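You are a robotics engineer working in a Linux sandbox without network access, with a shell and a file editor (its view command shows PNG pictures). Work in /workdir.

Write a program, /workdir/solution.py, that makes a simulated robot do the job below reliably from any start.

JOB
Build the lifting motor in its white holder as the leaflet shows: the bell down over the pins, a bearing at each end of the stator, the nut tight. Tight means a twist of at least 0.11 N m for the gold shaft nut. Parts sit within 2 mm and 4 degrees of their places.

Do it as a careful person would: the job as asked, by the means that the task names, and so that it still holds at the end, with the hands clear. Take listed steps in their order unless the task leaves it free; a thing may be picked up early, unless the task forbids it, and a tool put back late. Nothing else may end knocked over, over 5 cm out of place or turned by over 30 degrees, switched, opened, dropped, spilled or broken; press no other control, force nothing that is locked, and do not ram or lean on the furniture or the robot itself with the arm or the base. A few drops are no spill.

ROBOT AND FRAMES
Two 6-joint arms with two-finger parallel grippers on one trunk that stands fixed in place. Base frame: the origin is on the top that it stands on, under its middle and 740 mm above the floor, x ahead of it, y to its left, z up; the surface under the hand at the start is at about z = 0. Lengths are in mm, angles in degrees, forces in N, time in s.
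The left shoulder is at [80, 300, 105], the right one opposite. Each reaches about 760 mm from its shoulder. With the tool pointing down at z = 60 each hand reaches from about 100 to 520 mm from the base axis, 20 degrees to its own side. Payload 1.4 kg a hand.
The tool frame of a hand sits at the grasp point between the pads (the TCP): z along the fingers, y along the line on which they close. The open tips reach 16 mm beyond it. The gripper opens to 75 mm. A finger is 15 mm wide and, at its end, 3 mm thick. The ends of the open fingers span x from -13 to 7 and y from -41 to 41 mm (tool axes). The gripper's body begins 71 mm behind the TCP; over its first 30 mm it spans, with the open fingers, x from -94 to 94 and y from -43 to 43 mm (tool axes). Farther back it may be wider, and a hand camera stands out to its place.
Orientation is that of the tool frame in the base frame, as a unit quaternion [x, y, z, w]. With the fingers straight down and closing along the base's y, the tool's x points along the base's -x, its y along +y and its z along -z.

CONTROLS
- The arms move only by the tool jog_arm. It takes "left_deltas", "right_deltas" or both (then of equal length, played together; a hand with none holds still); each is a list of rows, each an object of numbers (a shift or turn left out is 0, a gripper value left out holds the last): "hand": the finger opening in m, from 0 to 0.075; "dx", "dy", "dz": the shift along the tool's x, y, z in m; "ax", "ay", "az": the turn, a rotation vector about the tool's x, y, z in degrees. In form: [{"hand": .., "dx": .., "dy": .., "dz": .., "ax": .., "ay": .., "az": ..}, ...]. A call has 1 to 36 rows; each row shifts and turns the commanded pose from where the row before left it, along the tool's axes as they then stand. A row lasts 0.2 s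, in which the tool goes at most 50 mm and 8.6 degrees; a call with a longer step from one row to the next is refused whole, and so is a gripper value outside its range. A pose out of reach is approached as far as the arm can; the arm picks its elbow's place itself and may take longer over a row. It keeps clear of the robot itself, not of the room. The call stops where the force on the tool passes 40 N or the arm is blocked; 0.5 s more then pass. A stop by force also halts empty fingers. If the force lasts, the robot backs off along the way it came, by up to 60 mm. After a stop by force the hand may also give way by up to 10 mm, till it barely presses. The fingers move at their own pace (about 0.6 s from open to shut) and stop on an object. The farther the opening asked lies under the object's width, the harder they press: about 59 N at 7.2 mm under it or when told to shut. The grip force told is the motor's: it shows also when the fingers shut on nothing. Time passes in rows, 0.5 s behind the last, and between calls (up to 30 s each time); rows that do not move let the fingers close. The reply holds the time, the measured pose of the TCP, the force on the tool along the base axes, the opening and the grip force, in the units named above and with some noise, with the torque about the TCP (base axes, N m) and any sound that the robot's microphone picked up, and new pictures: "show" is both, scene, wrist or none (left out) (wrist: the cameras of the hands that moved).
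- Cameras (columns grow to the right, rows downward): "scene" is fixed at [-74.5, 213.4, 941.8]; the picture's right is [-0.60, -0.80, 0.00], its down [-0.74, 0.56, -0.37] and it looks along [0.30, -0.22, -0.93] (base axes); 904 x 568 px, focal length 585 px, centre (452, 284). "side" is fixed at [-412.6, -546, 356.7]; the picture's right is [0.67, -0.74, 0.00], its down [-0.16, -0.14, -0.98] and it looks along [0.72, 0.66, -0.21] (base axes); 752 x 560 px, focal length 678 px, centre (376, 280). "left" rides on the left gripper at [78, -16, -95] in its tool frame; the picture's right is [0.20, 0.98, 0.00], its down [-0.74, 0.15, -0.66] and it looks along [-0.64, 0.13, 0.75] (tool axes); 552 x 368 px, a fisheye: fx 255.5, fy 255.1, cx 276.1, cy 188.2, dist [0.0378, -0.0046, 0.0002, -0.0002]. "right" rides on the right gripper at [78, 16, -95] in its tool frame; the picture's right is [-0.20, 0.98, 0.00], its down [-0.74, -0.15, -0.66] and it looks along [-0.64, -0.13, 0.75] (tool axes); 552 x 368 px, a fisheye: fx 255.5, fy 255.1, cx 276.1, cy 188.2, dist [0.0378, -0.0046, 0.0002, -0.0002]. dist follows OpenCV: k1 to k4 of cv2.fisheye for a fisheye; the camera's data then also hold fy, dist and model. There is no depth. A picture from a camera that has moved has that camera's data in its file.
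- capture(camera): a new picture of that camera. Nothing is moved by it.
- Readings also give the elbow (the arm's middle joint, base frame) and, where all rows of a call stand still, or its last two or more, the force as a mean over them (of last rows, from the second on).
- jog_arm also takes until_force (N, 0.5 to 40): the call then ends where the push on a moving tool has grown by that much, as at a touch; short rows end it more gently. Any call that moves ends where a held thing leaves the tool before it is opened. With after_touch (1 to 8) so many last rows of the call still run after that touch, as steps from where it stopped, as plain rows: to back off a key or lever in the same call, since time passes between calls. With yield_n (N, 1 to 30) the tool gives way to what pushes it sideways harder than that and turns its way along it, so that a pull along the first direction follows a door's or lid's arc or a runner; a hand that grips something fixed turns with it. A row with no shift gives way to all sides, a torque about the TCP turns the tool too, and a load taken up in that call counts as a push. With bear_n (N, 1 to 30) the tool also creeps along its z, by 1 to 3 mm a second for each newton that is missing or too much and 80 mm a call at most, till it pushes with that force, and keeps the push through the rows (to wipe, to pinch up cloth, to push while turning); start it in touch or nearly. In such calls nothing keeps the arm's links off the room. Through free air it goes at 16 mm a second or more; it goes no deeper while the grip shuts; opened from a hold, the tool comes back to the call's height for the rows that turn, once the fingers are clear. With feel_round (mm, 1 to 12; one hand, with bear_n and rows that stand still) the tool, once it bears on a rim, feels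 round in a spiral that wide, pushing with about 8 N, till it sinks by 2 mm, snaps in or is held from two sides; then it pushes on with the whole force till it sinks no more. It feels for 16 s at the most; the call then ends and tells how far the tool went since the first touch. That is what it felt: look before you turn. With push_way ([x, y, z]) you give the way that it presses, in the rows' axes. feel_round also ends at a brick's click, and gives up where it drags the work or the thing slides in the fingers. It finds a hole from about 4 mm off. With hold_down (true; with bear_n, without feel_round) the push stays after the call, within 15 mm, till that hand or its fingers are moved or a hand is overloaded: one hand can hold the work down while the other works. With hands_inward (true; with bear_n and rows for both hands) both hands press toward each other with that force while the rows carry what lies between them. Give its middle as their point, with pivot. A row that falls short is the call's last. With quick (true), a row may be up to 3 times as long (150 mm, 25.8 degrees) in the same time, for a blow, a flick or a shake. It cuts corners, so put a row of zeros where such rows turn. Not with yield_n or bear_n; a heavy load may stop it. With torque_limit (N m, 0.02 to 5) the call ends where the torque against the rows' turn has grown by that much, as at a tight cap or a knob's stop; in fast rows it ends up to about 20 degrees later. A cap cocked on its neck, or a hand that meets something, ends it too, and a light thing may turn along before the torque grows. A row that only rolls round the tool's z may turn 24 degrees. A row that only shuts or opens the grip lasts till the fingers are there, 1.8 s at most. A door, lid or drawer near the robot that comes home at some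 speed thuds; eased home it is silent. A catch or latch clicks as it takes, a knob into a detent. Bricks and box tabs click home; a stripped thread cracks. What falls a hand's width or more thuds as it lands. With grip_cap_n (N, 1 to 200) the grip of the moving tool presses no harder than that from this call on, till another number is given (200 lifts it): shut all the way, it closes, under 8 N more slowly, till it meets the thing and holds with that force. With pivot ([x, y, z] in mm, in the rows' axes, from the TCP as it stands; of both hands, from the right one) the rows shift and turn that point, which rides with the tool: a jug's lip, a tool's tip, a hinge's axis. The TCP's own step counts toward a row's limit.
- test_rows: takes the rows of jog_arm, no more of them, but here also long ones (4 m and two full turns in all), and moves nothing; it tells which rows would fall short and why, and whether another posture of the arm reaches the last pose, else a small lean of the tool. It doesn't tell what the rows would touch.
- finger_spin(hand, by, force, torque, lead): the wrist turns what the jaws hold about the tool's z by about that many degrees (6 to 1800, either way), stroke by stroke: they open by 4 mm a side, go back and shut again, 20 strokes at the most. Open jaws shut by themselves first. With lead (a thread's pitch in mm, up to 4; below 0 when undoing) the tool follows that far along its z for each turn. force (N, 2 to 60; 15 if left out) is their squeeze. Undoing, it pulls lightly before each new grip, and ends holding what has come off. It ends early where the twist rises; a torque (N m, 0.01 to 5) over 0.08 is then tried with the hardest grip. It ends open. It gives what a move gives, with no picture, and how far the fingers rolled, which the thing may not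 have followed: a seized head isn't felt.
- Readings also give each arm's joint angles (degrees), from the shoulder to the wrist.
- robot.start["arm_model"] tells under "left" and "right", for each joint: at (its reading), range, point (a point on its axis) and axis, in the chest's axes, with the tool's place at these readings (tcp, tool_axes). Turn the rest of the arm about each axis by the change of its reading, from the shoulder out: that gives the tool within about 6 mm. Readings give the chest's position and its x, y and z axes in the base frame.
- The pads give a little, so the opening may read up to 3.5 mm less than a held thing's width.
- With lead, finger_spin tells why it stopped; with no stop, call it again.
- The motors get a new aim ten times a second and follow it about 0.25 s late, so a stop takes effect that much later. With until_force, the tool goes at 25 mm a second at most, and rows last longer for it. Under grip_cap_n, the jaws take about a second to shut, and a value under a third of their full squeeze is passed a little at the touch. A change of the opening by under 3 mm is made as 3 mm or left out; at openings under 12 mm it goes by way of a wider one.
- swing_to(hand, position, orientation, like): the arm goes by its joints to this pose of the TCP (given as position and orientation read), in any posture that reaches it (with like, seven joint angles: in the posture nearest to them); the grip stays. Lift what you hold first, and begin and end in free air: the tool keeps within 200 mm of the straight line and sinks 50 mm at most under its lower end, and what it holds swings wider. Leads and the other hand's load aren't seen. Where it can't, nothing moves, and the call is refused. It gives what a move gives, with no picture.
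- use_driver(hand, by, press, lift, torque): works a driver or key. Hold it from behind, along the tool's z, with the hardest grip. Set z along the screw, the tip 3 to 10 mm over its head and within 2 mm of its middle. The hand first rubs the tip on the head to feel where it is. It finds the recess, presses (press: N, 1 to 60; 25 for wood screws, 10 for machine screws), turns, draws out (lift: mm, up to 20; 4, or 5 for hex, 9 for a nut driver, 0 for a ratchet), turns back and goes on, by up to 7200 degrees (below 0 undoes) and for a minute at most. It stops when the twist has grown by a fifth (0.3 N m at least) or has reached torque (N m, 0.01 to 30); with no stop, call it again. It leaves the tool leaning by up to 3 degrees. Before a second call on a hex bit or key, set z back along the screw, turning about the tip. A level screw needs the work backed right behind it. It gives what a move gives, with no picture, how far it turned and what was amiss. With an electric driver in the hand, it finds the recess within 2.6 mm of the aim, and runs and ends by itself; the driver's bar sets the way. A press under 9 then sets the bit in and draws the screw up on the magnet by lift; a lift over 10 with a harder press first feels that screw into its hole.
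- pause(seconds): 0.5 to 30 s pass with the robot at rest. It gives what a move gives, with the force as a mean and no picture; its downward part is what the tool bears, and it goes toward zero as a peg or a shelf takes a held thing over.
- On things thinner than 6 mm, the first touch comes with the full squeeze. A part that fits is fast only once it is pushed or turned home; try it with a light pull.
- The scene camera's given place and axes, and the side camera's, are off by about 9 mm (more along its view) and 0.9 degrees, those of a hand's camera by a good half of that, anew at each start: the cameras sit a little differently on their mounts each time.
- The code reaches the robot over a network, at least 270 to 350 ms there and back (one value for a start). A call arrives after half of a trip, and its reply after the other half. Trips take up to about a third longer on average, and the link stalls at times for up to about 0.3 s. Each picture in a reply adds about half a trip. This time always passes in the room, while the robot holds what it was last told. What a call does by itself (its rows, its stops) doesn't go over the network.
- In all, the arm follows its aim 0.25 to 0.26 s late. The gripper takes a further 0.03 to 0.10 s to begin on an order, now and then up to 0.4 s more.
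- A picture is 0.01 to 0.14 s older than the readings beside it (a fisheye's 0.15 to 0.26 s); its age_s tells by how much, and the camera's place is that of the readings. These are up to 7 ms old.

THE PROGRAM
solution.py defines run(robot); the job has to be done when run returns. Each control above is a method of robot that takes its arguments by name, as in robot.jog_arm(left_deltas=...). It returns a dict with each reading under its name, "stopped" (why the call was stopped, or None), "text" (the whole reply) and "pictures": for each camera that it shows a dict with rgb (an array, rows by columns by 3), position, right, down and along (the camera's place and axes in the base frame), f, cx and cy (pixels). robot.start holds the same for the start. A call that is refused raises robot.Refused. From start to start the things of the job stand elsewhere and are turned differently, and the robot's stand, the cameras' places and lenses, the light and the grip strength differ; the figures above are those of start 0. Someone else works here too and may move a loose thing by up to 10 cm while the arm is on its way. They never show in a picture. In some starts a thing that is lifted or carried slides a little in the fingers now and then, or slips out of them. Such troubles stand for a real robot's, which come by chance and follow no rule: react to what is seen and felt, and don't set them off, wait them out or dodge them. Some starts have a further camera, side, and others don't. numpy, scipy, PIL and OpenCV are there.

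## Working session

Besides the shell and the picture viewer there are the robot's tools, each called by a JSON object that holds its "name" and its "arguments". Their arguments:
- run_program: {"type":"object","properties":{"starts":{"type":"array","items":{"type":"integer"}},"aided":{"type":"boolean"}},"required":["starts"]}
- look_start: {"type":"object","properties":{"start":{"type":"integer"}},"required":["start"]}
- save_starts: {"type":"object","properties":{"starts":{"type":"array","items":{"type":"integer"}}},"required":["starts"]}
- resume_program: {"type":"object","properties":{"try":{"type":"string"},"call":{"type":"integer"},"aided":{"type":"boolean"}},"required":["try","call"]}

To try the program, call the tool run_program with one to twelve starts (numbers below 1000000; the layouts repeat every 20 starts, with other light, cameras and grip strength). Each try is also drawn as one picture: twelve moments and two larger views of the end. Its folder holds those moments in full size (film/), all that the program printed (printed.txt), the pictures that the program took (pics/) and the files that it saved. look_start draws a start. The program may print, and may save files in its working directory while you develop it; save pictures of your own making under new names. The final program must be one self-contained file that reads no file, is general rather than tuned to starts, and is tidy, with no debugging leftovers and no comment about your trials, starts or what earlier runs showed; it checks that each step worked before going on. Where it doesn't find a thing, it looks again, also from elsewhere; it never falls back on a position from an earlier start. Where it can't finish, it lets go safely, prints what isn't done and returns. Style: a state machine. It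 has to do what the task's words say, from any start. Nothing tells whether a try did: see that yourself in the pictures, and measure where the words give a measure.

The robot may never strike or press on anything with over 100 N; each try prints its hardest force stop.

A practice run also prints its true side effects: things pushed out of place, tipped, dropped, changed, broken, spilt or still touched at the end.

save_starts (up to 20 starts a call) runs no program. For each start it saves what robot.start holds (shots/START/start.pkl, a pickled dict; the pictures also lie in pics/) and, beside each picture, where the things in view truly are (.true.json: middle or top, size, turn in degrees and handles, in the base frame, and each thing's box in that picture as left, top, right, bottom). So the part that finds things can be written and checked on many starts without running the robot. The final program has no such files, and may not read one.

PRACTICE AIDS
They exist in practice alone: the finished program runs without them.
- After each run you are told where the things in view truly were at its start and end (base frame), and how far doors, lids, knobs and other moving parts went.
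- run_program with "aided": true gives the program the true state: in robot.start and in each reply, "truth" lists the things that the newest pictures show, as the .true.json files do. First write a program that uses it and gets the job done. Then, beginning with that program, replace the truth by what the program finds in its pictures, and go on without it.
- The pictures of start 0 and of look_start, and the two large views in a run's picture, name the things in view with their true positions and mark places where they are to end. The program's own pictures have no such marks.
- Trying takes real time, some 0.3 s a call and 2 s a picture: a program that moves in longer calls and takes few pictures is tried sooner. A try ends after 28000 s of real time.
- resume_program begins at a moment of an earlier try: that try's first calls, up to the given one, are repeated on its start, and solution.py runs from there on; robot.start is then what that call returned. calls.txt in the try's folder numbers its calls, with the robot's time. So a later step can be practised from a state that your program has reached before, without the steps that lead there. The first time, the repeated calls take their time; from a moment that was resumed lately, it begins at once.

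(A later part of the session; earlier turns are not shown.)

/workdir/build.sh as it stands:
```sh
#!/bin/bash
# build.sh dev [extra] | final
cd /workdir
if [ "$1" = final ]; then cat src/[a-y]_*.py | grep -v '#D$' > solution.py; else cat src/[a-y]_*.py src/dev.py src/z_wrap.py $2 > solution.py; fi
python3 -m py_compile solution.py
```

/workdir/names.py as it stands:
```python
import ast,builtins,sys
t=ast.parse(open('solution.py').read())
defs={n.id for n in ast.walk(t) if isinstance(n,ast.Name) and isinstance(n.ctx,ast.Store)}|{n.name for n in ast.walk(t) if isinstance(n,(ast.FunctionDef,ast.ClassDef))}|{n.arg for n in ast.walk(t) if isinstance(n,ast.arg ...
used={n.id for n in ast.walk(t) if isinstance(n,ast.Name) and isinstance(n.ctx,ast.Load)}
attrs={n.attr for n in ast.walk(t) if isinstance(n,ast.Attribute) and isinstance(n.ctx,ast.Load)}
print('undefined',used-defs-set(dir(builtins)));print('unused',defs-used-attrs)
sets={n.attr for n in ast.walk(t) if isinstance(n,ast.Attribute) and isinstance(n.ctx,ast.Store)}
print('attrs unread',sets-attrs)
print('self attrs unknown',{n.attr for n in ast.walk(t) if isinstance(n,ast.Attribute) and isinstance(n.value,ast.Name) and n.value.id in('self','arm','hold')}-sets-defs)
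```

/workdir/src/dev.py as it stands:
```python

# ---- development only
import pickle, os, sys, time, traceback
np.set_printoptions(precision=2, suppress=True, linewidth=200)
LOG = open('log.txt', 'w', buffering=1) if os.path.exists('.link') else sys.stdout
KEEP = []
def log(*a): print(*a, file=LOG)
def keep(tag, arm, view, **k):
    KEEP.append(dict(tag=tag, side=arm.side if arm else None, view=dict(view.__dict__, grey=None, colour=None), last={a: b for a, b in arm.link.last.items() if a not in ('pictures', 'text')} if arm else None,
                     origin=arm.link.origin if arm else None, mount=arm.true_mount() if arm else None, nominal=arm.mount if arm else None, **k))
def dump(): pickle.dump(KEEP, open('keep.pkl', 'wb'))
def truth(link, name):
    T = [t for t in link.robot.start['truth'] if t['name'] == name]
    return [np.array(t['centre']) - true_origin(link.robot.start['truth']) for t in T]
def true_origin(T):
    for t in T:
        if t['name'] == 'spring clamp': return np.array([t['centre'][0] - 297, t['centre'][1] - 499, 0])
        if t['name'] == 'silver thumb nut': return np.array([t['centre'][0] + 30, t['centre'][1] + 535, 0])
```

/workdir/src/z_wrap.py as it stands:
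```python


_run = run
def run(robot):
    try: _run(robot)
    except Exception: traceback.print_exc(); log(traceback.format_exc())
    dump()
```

View /workdir/runs/037_start119/film.png

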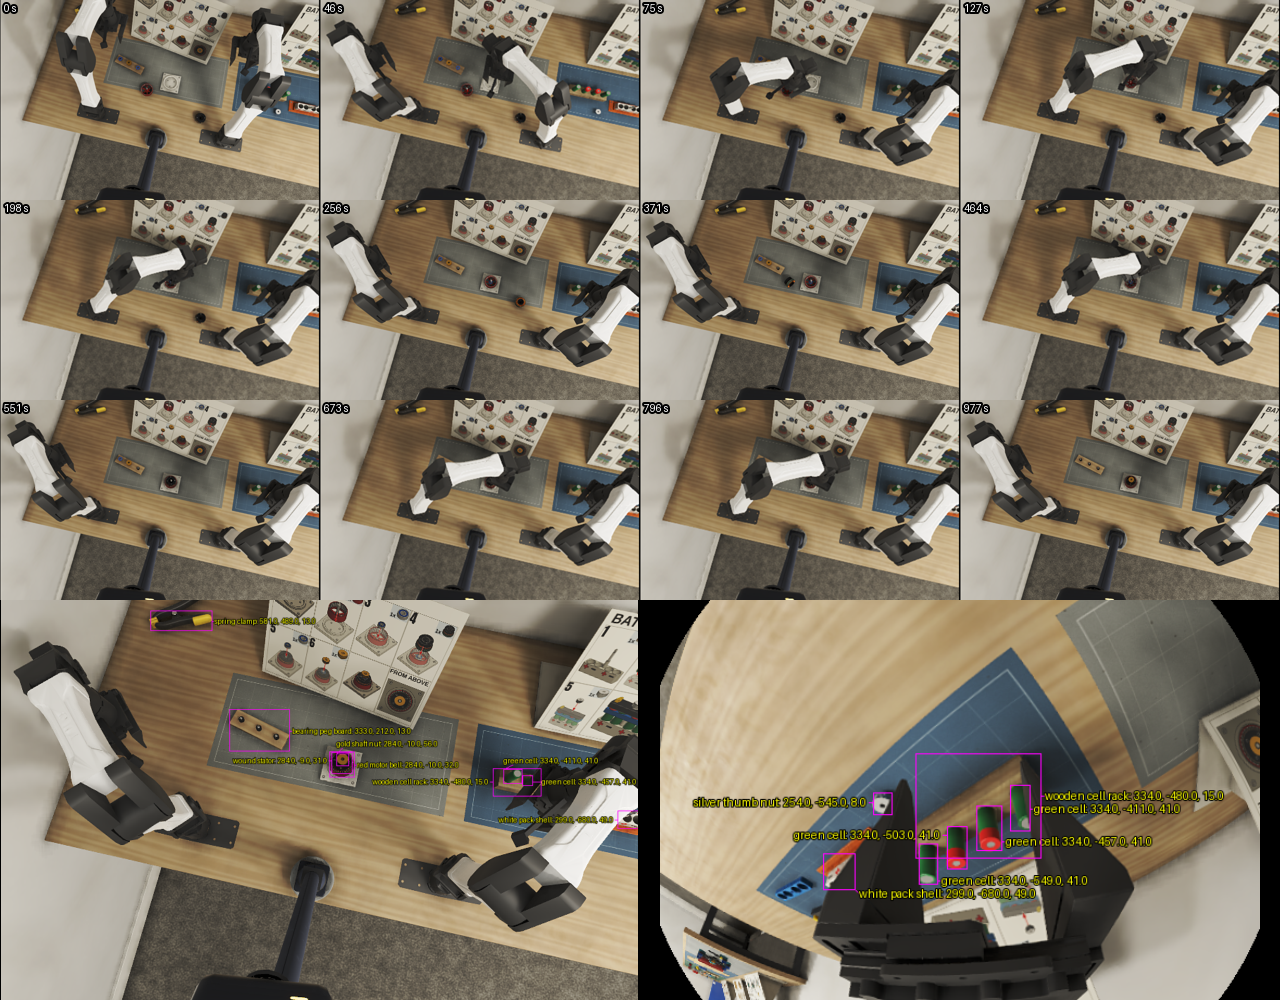

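```bash
cd /workdir; ./build.sh final; python3 names.py; awk 'length>120' solution.py; wc -l solution.py; grep -n "log(\|keep(\|open(['\"]\|truth\|#D\|pickle" solution.py; sed -n 1,420p solution.py
```

```text
undefined set()
unused {'__init__', '_'}
attrs unread set()
self attrs unknown set()
1752 solution.py
74:        self.grey = np.log(self.rgb.astype(np.float32).mean(2) + 8)
188:            & (np.abs(offset) < reach) & (middle[each, k] > np.log(45)))
223:    ridges = np.clip(grey - cv2.morphologyEx(grey, cv2.MORPH_OPEN, np.ones((5, 5))), 0, 0.08) * (grey > np.log(45))
224:    white = np.log(view.rgb.min(2).astype(np.float32) + 30)
250:    top = np.log(cv2.GaussianBlur(top, (0, 0), 1) + 30)
576:    changed = np.abs(np.log((new + 0.2) / (old + 0.2))).max(-1) > 0.3
"""Builds the lifting motor in its holder: bell, bearing, stator, bearing, nut.

The cutting mat's lines give the true pose of every camera, so each arm calibrates itself
as it looks. Parts are found, followed in the fingers and checked in their seats by fitting
their circles to the pictures. The class Job is the state machine.
"""

from itertools import chain, product

import cv2
import numpy as np
from scipy.optimize import least_squares
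from scipy.spatial.transform import Rotation

UP = np.array([0.0, 0.0, 1.0])


# ---------------------------------------------------------------- geometry

def turn(vector):
    """Rotation matrix of a rotation vector in degrees."""
    return Rotation.from_rotvec(np.radians(vector)).as_matrix()


def turn_of(matrix):
    """Rotation vector, in degrees, of a rotation matrix."""
    return np.degrees(Rotation.from_matrix(matrix).as_rotvec())


def attitude(yaw, lean=0.0):
    """Tool axes: fingers down, camera looking toward yaw, fingers leaning that way."""
    return turn([0, 0, yaw]) @ turn([0, -lean, 0]) @ np.diag([-1.0, 1.0, -1.0])


def heading(vector):
    return float(np.degrees(np.arctan2(vector[1], vector[0])))


def yaw_of(R):
    return heading(np.cross(R[:, 1], UP))


def toward(yaw):
    return np.array([np.cos(np.radians(yaw)), np.sin(np.radians(yaw)), 0.0])


def wrap(angle, period=360.0):
    return (angle + period / 2) % period - period / 2


def unit(v):
    return v / np.maximum(np.linalg.norm(v, axis=-1, keepdims=True), 1e-9)


def at_height(point, z):
    return np.array([point[0], point[1], z], float)


def apart(a, b):
    """Distance in the plane of the table."""
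    return float(np.hypot(a[0] - b[0], a[1] - b[1]))


class View:
    """A picture with its lens and its camera's pose (axes R, place t)."""

    def __init__(self, picture, mat_colour=140.0):
        self.rgb = np.asarray(picture["rgb"])
        u, _, v = np.linalg.svd(np.column_stack([picture[k] for k in ("right", "down", "along")]))
        self.R, self.t = u @ v, np.array(picture["position"], float)
        self.focal = np.array([picture["f"], picture.get("fy", picture["f"])])
        self.centre = np.array([picture["cx"] - 0.4, picture["cy"] - 0.15])
        self.dist = picture.get("dist")
        self.grey = np.log(self.rgb.astype(np.float32).mean(2) + 8)
        self.mat_colour, self.colour = mat_colour, (self.rgb / mat_colour).astype(np.float32)
        self.hidden = np.False_     # which of the mat's points are known not to show

    def balance(self, pixels):
        """Scales the colours so that these pixels, which show the grey mat, come to 1."""
        shades = sample(self.rgb.astype(np.float32), pixels)
        tint = np.median(shades / (shades.mean(1, keepdims=True) + 1e-6), 0)
        self.mat_colour = tint * np.median(shades.mean(1))
        self.colour = (self.rgb / self.mat_colour).astype(np.float32)

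    def _bend(self, angle):
        k, a = self.dist, angle * angle
        return 1 + a * (k[0] + a * (k[1] + a * (k[2] + a * k[3])))

    def lens(self, x):
        """Pixels of points given in the camera's axes."""
        if self.dist is None:
            return x[..., :2] / np.maximum(x[..., 2:], 1e-3) * self.focal + self.centre
        r = np.hypot(x[..., 0], x[..., 1]) + 1e-12
        angle = np.arctan2(r, x[..., 2])
        return x[..., :2] * (angle * self._bend(angle) / r)[..., None] * self.focal + self.centre

    def project(self, points):
        return self.lens((np.asarray(points, float) - self.t) @ self.R)

    def rays(self, pixels):
        x = (np.asarray(pixels, float) - self.centre) / self.focal
        if self.dist is None:
            return unit(np.concatenate([x, np.ones_like(x[..., :1])], -1)) @ self.R.T
        angle = r = np.linalg.norm(x, axis=-1, keepdims=True) + 1e-12
        for _ in range(6):
            angle = r / self._bend(angle)
        return np.concatenate([x * np.sin(angle) / r, np.cos(angle)], -1) @ self.R.T

    def hit(self, pixels, z):
        """Where the rays of these pixels meet the level z."""
        rays = self.rays(pixels)
        return self.t + rays * (z - self.t[2]) / np.minimum(rays[..., 2:], -1e-3)

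    def inside(self, pixels, margin=5):
        height, width = self.rgb.shape[:2]
        u, v = pixels[..., 0], pixels[..., 1]
        ok = (u > margin) & (u < width - 1 - margin) & (v > margin) & (v < height - 1 - margin)
        if self.dist is not None:
            ok &= np.linalg.norm(pixels - self.centre, axis=-1) < 0.51 * width - margin
        return ok

    def from_above(self, image, middle, half, step, z):
        """The level z as a map; rows run along x and columns along y."""
        xs, ys = (m + np.arange(-h, h + step / 2, step) for m, h in zip(middle, half))
        grid = np.stack(np.broadcast_arrays(xs[:, None], ys[None, :], float(z)), -1)
        return sample(image, self.project(grid)), grid


def sample(image, pixels, kind=cv2.INTER_LINEAR):
    """The image's values at pixels of any array shape."""
    flat = pixels.reshape(-1, 2).astype(np.float32)
    padded = np.resize(flat, (len(flat) // 1024 + 1, 1024, 2))
    out = cv2.remap(image, padded, None, kind, borderMode=cv2.BORDER_REPLICATE)
    return out.reshape((-1,) + image.shape[2:])[:len(flat)].reshape(pixels.shape[:-1] + image.shape[2:])


def profiles(image, pixels, along, reach, half):
    """Cuts across a curve in half-pixel steps, each averaged along the curve."""
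    normal = np.stack([-along[:, 1], along[:, 0]], 1)
    steps = np.arange(-reach, reach + 0.01, 0.5)
    slide = np.linspace(-1, 1, 5)[None, :, None] * (along * np.reshape(half, (-1, 1)))[:, None]
    grid = (pixels[:, None] + normal[:, None] * steps[None, :, None])[:, :, None] + slide[:, None]
    return sample(image, grid, cv2.INTER_CUBIC).mean(2), steps, normal


def peaks(response, steps):
    """Place, height and index of each row's highest response."""
    k = np.clip(response.argmax(1), 1, response.shape[1] - 2)
    a, b, c = (response[np.arange(len(k)), k + d] for d in (-1, 0, 1))
    return steps[k] + 0.5 * np.clip(0.5 * (a - c) / np.minimum(a - 2 * b + c, -1e-9), -1, 1), b, k


# ---------------------------------------------------------------- the mat as a ruler
# All places are in the work frame: origin on the table under the holder's middle, axes
# along the mat's lines.

MAT_X = np.array([-54.7, -25, 25, 75, 125, 174.8]) - 0.3
MAT_Y = np.r_[-254.7, -235:316:50] - 1.4
PLATE_HALF, PLATE_TOP = 45.0, 8.0


def mat_lines():
    rows = [(x, y, 0, 0, 1, 0) for x in MAT_X for y in range(-250, 311, 10)]
    rows += [(x, y, 0, 1, 0, 0) for y in MAT_Y for x in range(-50, 171, 10)]
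    rows = np.array([r for r in rows if max(abs(r[0]), abs(r[1])) > PLATE_HALF + 5], float)
    return rows[:, :3], rows[:, 3:]


MAT_POINTS, MAT_WAYS = mat_lines()
SQUARE = np.array([turn([0, 0, a]) @ (1, s, 0) for a in (0, 90, 180, 270) for s in np.linspace(-0.9, 0.9, 10)])


def find_lines(view, reach):
    """Points of the mat's lines and where they show, within reach pixels of where expected."""
    pixels = view.project(MAT_POINTS)
    near = np.linalg.norm(MAT_POINTS - view.t, axis=1) < 1.9 * view.focal[0]
    keep = view.inside(pixels) & (near | (view.dist is None)) & ~view.hidden
    points, pixels = MAT_POINTS[keep], pixels[keep]
    if len(points) < 10:
        return points[:0], pixels[:0], pixels[:0]
    along = view.project(points + MAT_WAYS[keep]) - pixels
    half = np.clip(5 * np.linalg.norm(along, axis=1), 2, 9)
    cut, steps, normal = profiles(view.grey, pixels, unit(along), reach + 3, half)
    left, middle, right = cut[:, :-10], cut[:, 5:-5], cut[:, 10:]
    offset, height, k = peaks(middle - (left + right) / 2, steps[5:-5])
    each = np.arange(len(k))
    good = ((height > 0.012) & (np.abs(left - right)[each, k] < 1.2 * height + 0.01)
            & (np.abs(offset) < reach) & (middle[each, k] > np.log(45)))
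    return points[good], (pixels + normal * offset[:, None])[good], normal[good]


def lock_on_mat(view, reaches=(8, 4, 2, 2)):
    """Moves the view's pose onto the mat's lines.

    Returns the count and the share of line points that fit, and the pose's information
    matrix (turn about the work axes in degrees, then shift in mm).
    """
    R0, t0, x = view.R, view.t, np.zeros(6)
    loose = np.array([3.0, 3.0, 3.0, 15.0, 15.0, 15.0])
    for reach in reaches:
        points, seen, normal = find_lines(view, reach)
        if len(points) < 20:
            view.R, view.t = R0, t0
            return 0, 0.0, np.zeros((6, 6))

        def misses(v):
            view.R, view.t = turn(v[:3]) @ R0, t0 + v[3:]
            return np.r_[((view.project(points) - seen) * normal).sum(1), 0.2 * v / loose]

        fit = least_squares(misses, x, loss="cauchy", f_scale=max(0.2, reach / 8), max_nfev=20)
        x = fit.x
        errors = misses(x)[:-6]
    fits = np.abs(errors) < 0.5
    if fits.sum() > 20:
        view.balance(seen[fits] + 3 * normal[fits])
    return int(fits.sum()), float(fits.mean()), fit.jac[:-6].T @ fit.jac[:-6] / 0.3 ** 2


def search_mat(view, pivot, spread, rng):
    """Rough random search for the pose at which the mat's lines lie on bright ridges and
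    the holder's plate on a white square."""
    grey = cv2.GaussianBlur(view.grey, (0, 0), 0.8)
    ridges = np.clip(grey - cv2.morphologyEx(grey, cv2.MORPH_OPEN, np.ones((5, 5))), 0, 0.08) * (grey > np.log(45))
    white = np.log(view.rgb.min(2).astype(np.float32) + 30)
    pixel = np.linalg.norm(view.t) / view.focal[0]
    mean, spread = np.zeros(6), np.array(spread, float)
    for blur in (5, 4, 3, 2.5, 2, 1.5, 1.2, 1):
        tries = np.vstack([mean, mean + rng.normal(size=(400, 6)) * spread])
        Q = turn(tries[:, :3])
        places = pivot + Q @ (view.t - pivot) + tries[:, 3:]

        def shown(image, points):
            pixels = view.lens((points[None] - places[:, None]) @ (Q @ view.R))
            return sample(image, pixels) * view.inside(pixels)

        lines = cv2.GaussianBlur(ridges, (0, 0), blur) - cv2.GaussianBlur(ridges, (0, 0), 3 * blur)
        plate = cv2.GaussianBlur(white, (0, 0), blur / 1.5)
        inner, outer = (shown(plate, SQUARE * (PLATE_HALF + way * blur * pixel) + PLATE_TOP * UP) for way in (-1, 1))
        score = (shown(lines, MAT_POINTS) * ~view.hidden).sum(1) + 0.2 * np.clip(inner - outer, 0, 0.4).sum(1)
        order = np.argsort(-score)
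        mean, spread = tries[order[:8]].mean(0), 0.7 * tries[order[:20]].std(0) + 0.25 * spread
    Q = turn(mean[:3])
    view.R, view.t = Q @ view.R, pivot + Q @ (view.t - pivot) + mean[3:]


def find_holder(view, middle, half):
    """Place and match of the white square on the darker mat, in the view's present frame."""
    white = view.rgb.min(2).astype(np.float32)
    top, grid = view.from_above(white, middle, (half[0] + 60, half[1] + 60), 2, PLATE_TOP)
    top = np.log(cv2.GaussianBlur(top, (0, 0), 1) + 30)

    def shifted(offset):
        return np.roll(top, -np.round(offset[:2] / 2).astype(int), (0, 1))

    steps = [shifted((PLATE_HALF - 6) * side) - shifted((PLATE_HALF + 6) * side) for side in SQUARE]
    match = cv2.GaussianBlur(np.clip(np.divide(steps, 0.35), -0.6, 1).mean(0), (0, 0), 1.5)[30:-30, 30:-30]
    return at_height(grid[30:-30, 30:-30].reshape(-1, 3)[match.argmax()], 0), float(match.max())


def lock_from_holder(view, half, rng):
    """Finds the holder near the work frame's origin, then the mat round it."""
    place, match = find_holder(view, (0, 0), half)
    if match < 0.45:
        return None
    R0, t0, best = view.R, view.t - place, None
    spread = np.array((2.5, 2.5, 2.5, 2.5, 2.5, 6) if view.dist is not None else (1, 1, 1, 2, 2, 12))
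    for widening in (1, 1.3, 1.6) * 2:
        view.R, view.t = R0, t0
        search_mat(view, PLATE_TOP * UP, widening * spread, rng)
        count, share, information = lock_on_mat(view)
        if best is None or count > best[0]:
            best = count, share, information, view.R, view.t
        if share > 0.75:
            break
    view.R, view.t = best[3:]
    on_holder = apart(find_holder(view, (0, 0), (20, 20))[0], (0, 0)) < 8
    return best[2] if best[0] > 80 and best[1] > 0.5 and on_holder else None


# ---------------------------------------------------------------- recognising the parts

BRIGHT, BLUE = np.full(3, 1 / 3), np.array([-0.72, -0.5, 0.92])
RED, GOLD = np.array([1.0, -0.5, -0.5]), np.array([0.5, 0.5, -1.3])
PALE = np.array([0.0, 0.5, 0.5])
ROUND, FAR, NEAR = (-174, 174), (100, 260), (-70, 70)


class Kind:
    """A round part: its size, how it is gripped and the circles that show on it.

    A circle is (radius, height over the part's foot, the colour that grows outward across
    it, the arc that shows in degrees from the side that faces the camera). The part counts
    as seen in the motor where the share sure of its circles fits.
    """

    def __init__(self, name, radius, opening, coloured, top, tips, circles, sure=0.42):
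        self.name, self.radius, self.opening, self.sure = name, radius, opening, sure
        self.coloured, self.top, self.tips, self.circles = coloured, top, tips, circles


BELL = Kind("bell", radius=29.0, opening=70.0, coloured=4.0, top=24.0, tips=11.0, circles=[
    (29.15, 24.55, -RED, FAR), (28.65, 0.85, -RED, NEAR),
    (26.95, 23.4, RED, ROUND), (25.15, 22.85, PALE, ROUND)])
BEARING = Kind("bearing", radius=11.0, opening=28.0, coloured=7.0, top=7.0, tips=1.5, sure=0.5, circles=[
    (9.5, 6.83, -BLUE, ROUND), (5.78, 6.83, BLUE, ROUND)])
STATOR = Kind("stator", radius=22.4, opening=58.0, coloured=17.0, top=31.0, tips=21.0, circles=[
    (22.4, 31.05, BRIGHT, FAR), (23.28, 14.85, -RED, NEAR), (11.1, 30.1, BRIGHT, ROUND)])
NUT = Kind("nut", radius=13.3, opening=37.0, coloured=9.0, top=16.0, tips=6.0, sure=0.33, circles=[
    (13.1, 15.6, -GOLD, FAR), (4.1, 16.0, GOLD, ROUND),
    (13.28, 6.9, -GOLD, (35, 85)), (13.28, 6.9, -GOLD, (-85, -35))])
RING = Kind("holder", radius=36.0, opening=0.0, coloured=15.0, top=15.0, tips=0.0, circles=[
    (36.05, 15.03, -BRIGHT, ROUND), (29.2, 13.45, BRIGHT, ROUND)])


class Seen:
    """A part's foot, its axis, and the share of its outline that fits the picture."""

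    def __init__(self, kind, foot, axis=UP, quality=0.0):
        self.kind, self.foot, self.axis, self.quality = kind, np.array(foot, float), axis, quality

    def tilt(self):
        return float(np.degrees(np.arccos(np.clip(self.axis[2], -1, 1))))

    def axes(self):
        return tip_over(self.axis)

    def middle(self):
        return self.foot + self.axis * self.kind.top


def tip_over(axis):
    """The shortest turn that takes the vertical to this axis."""
    return turn(unit(np.cross(UP, axis)) * np.degrees(np.arccos(np.clip(axis[2], -1, 1))))


def circle_samples(radius, z, colour, arc, facing, spacing=1.5, middle=(0, 0)):
    count = int(np.clip(np.radians(arc[1] - arc[0]) * radius / spacing, 8, 40))
    a = np.radians(facing + np.linspace(*arc, count))
    points = np.c_[middle[0] + radius * np.cos(a), middle[1] + radius * np.sin(a), np.full(count, z)]
    return points, np.c_[-np.sin(a), np.cos(a), 0 * a], np.tile(colour, (count, 1))


def outline(view, seen, screws=False):
    """Points, ways and colours of the edges that a part shows to a camera, in its own axes."""
    facing = heading((view.t - seen.foot) @ seen.axes())
    pieces = [circle_samples(*circle, facing) for circle in seen.kind.circles]
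    if screws and seen.kind is STATOR:
        first = phase(view, seen, BRIGHT, (16, 17, 18, 19), STATOR.top, 4)[0]
        pieces += [circle_samples(2.6, STATOR.top, -BRIGHT, ROUND, 0, 1.3, 17.5 * toward(first + a))
                   for a in (0, 90, 180, 270)]
    return [np.concatenate(column) for column in zip(*pieces)]


def phase(view, seen, colour, radii, z, count):
    """Direction and strength of a pattern that repeats count times round a part's axis."""
    a = np.radians(np.arange(0, 360, 3))
    ring = np.concatenate([np.c_[r * np.cos(a), r * np.sin(a), 0 * a + z] for r in radii])
    values = sample(view.colour, view.project(seen.foot + ring @ seen.axes().T)) @ colour
    wave = (values * np.exp(1j * count * np.tile(a, len(radii)))).mean()
    return float(np.degrees(np.angle(wave)) / count), float(abs(wave))


def find_edges(image, pixels, along, colours, reach):
    """Which edge samples show within reach pixels, where they show, and their normals."""
    cut, steps, normal = profiles(image, pixels, along, reach + 0.5, 0.8)
    rise = np.einsum("nsc,nc->ns", cut[:, 2:] - cut[:, :-2], colours)
    offset, height, _ = peaks(rise, steps[1:-1])
    return (height > 0.025) & (np.abs(offset) < reach - 0.3), pixels + normal * offset[:, None], normal


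def edge_score(view, pixels, along, colours, blur):
    """How well the picture has these edges; pixels has a leading axis of trial placings."""
    normal = np.stack([-along[..., 1], along[..., 0]], -1)
    image = cv2.GaussianBlur(view.colour, (0, 0), blur)
    rise = sample(image, pixels + blur * normal) - sample(image, pixels - blur * normal)
    return np.clip((rise * colours).sum(-1), -0.1, 0.2).mean(-1)


def slide_to_edges(view, seen, span, plane=np.eye(3)[:2]):
    """Shifts a part in a plane, by up to span mm, to where its outline fits the picture best."""
    points, ways, colours = outline(view, seen)
    points, ways = points @ seen.axes().T, ways @ seen.axes().T
    foot = seen.foot
    for half, step, blur in ((span, 1.0, 1.5), (1.0, 0.5, 0.8)):
        shifts = np.arange(-np.ceil(half), half + 0.5, step)
        feet = foot + np.stack(np.meshgrid(shifts, shifts), -1).reshape(-1, 2) @ plane
        along = unit(view.project(foot + points + 0.1 * ways) - view.project(foot + points))
        foot = feet[edge_score(view, view.project(feet[:, None] + points), along, colours, blur).argmax()]
    return Seen(seen.kind, foot, seen.axis)


def fit_part(view, seen, play, tilt_play, frame=np.eye(3), about=None, reaches=(3, 2, 1.5)):
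    """Fits a part's pose to the picture's edges.

    It is expected as about (else as seen), give or take play mm along the frame's axes and
    tilt_play degrees round them.
    """
    about = about or seen
    spread = np.r_[np.broadcast_to(play, 3), np.broadcast_to(tilt_play, 3), 0.7]
    start = tip_over(about.axis)

    def pose(x):
        axes = turn(frame @ x[3:6]) @ start
        return about.middle() + frame @ x[:3] - axes[:, 2] * seen.kind.top, axes

    x = np.r_[(seen.middle() - about.middle()) @ frame, np.degrees(np.cross(about.axis, seen.axis)) @ frame, 0]
    for stage, reach in enumerate(reaches):
        foot, axes = pose(x)
        now = Seen(seen.kind, foot, axes[:, 2])
        points, ways, colours = outline(view, now, screws=stage > 0)
        points, ways = (v @ now.axes().T @ axes for v in (points, ways))
        pixels = view.project(foot + points @ axes.T)
        along = unit(view.project(foot + (points + 0.1 * ways) @ axes.T) - pixels)
        found, edges, normal = find_edges(view.colour, pixels, along, colours, reach)
        found &= view.inside(pixels, 3)
        glare = np.sign(colours[:, 2]) * (seen.kind is BEARING)   # shining steel narrows the blue seal

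        def offsets(v):
            foot, axes = pose(v)
            return ((view.project(foot + points @ axes.T) - edges) * normal).sum(1) + v[6] * glare
```

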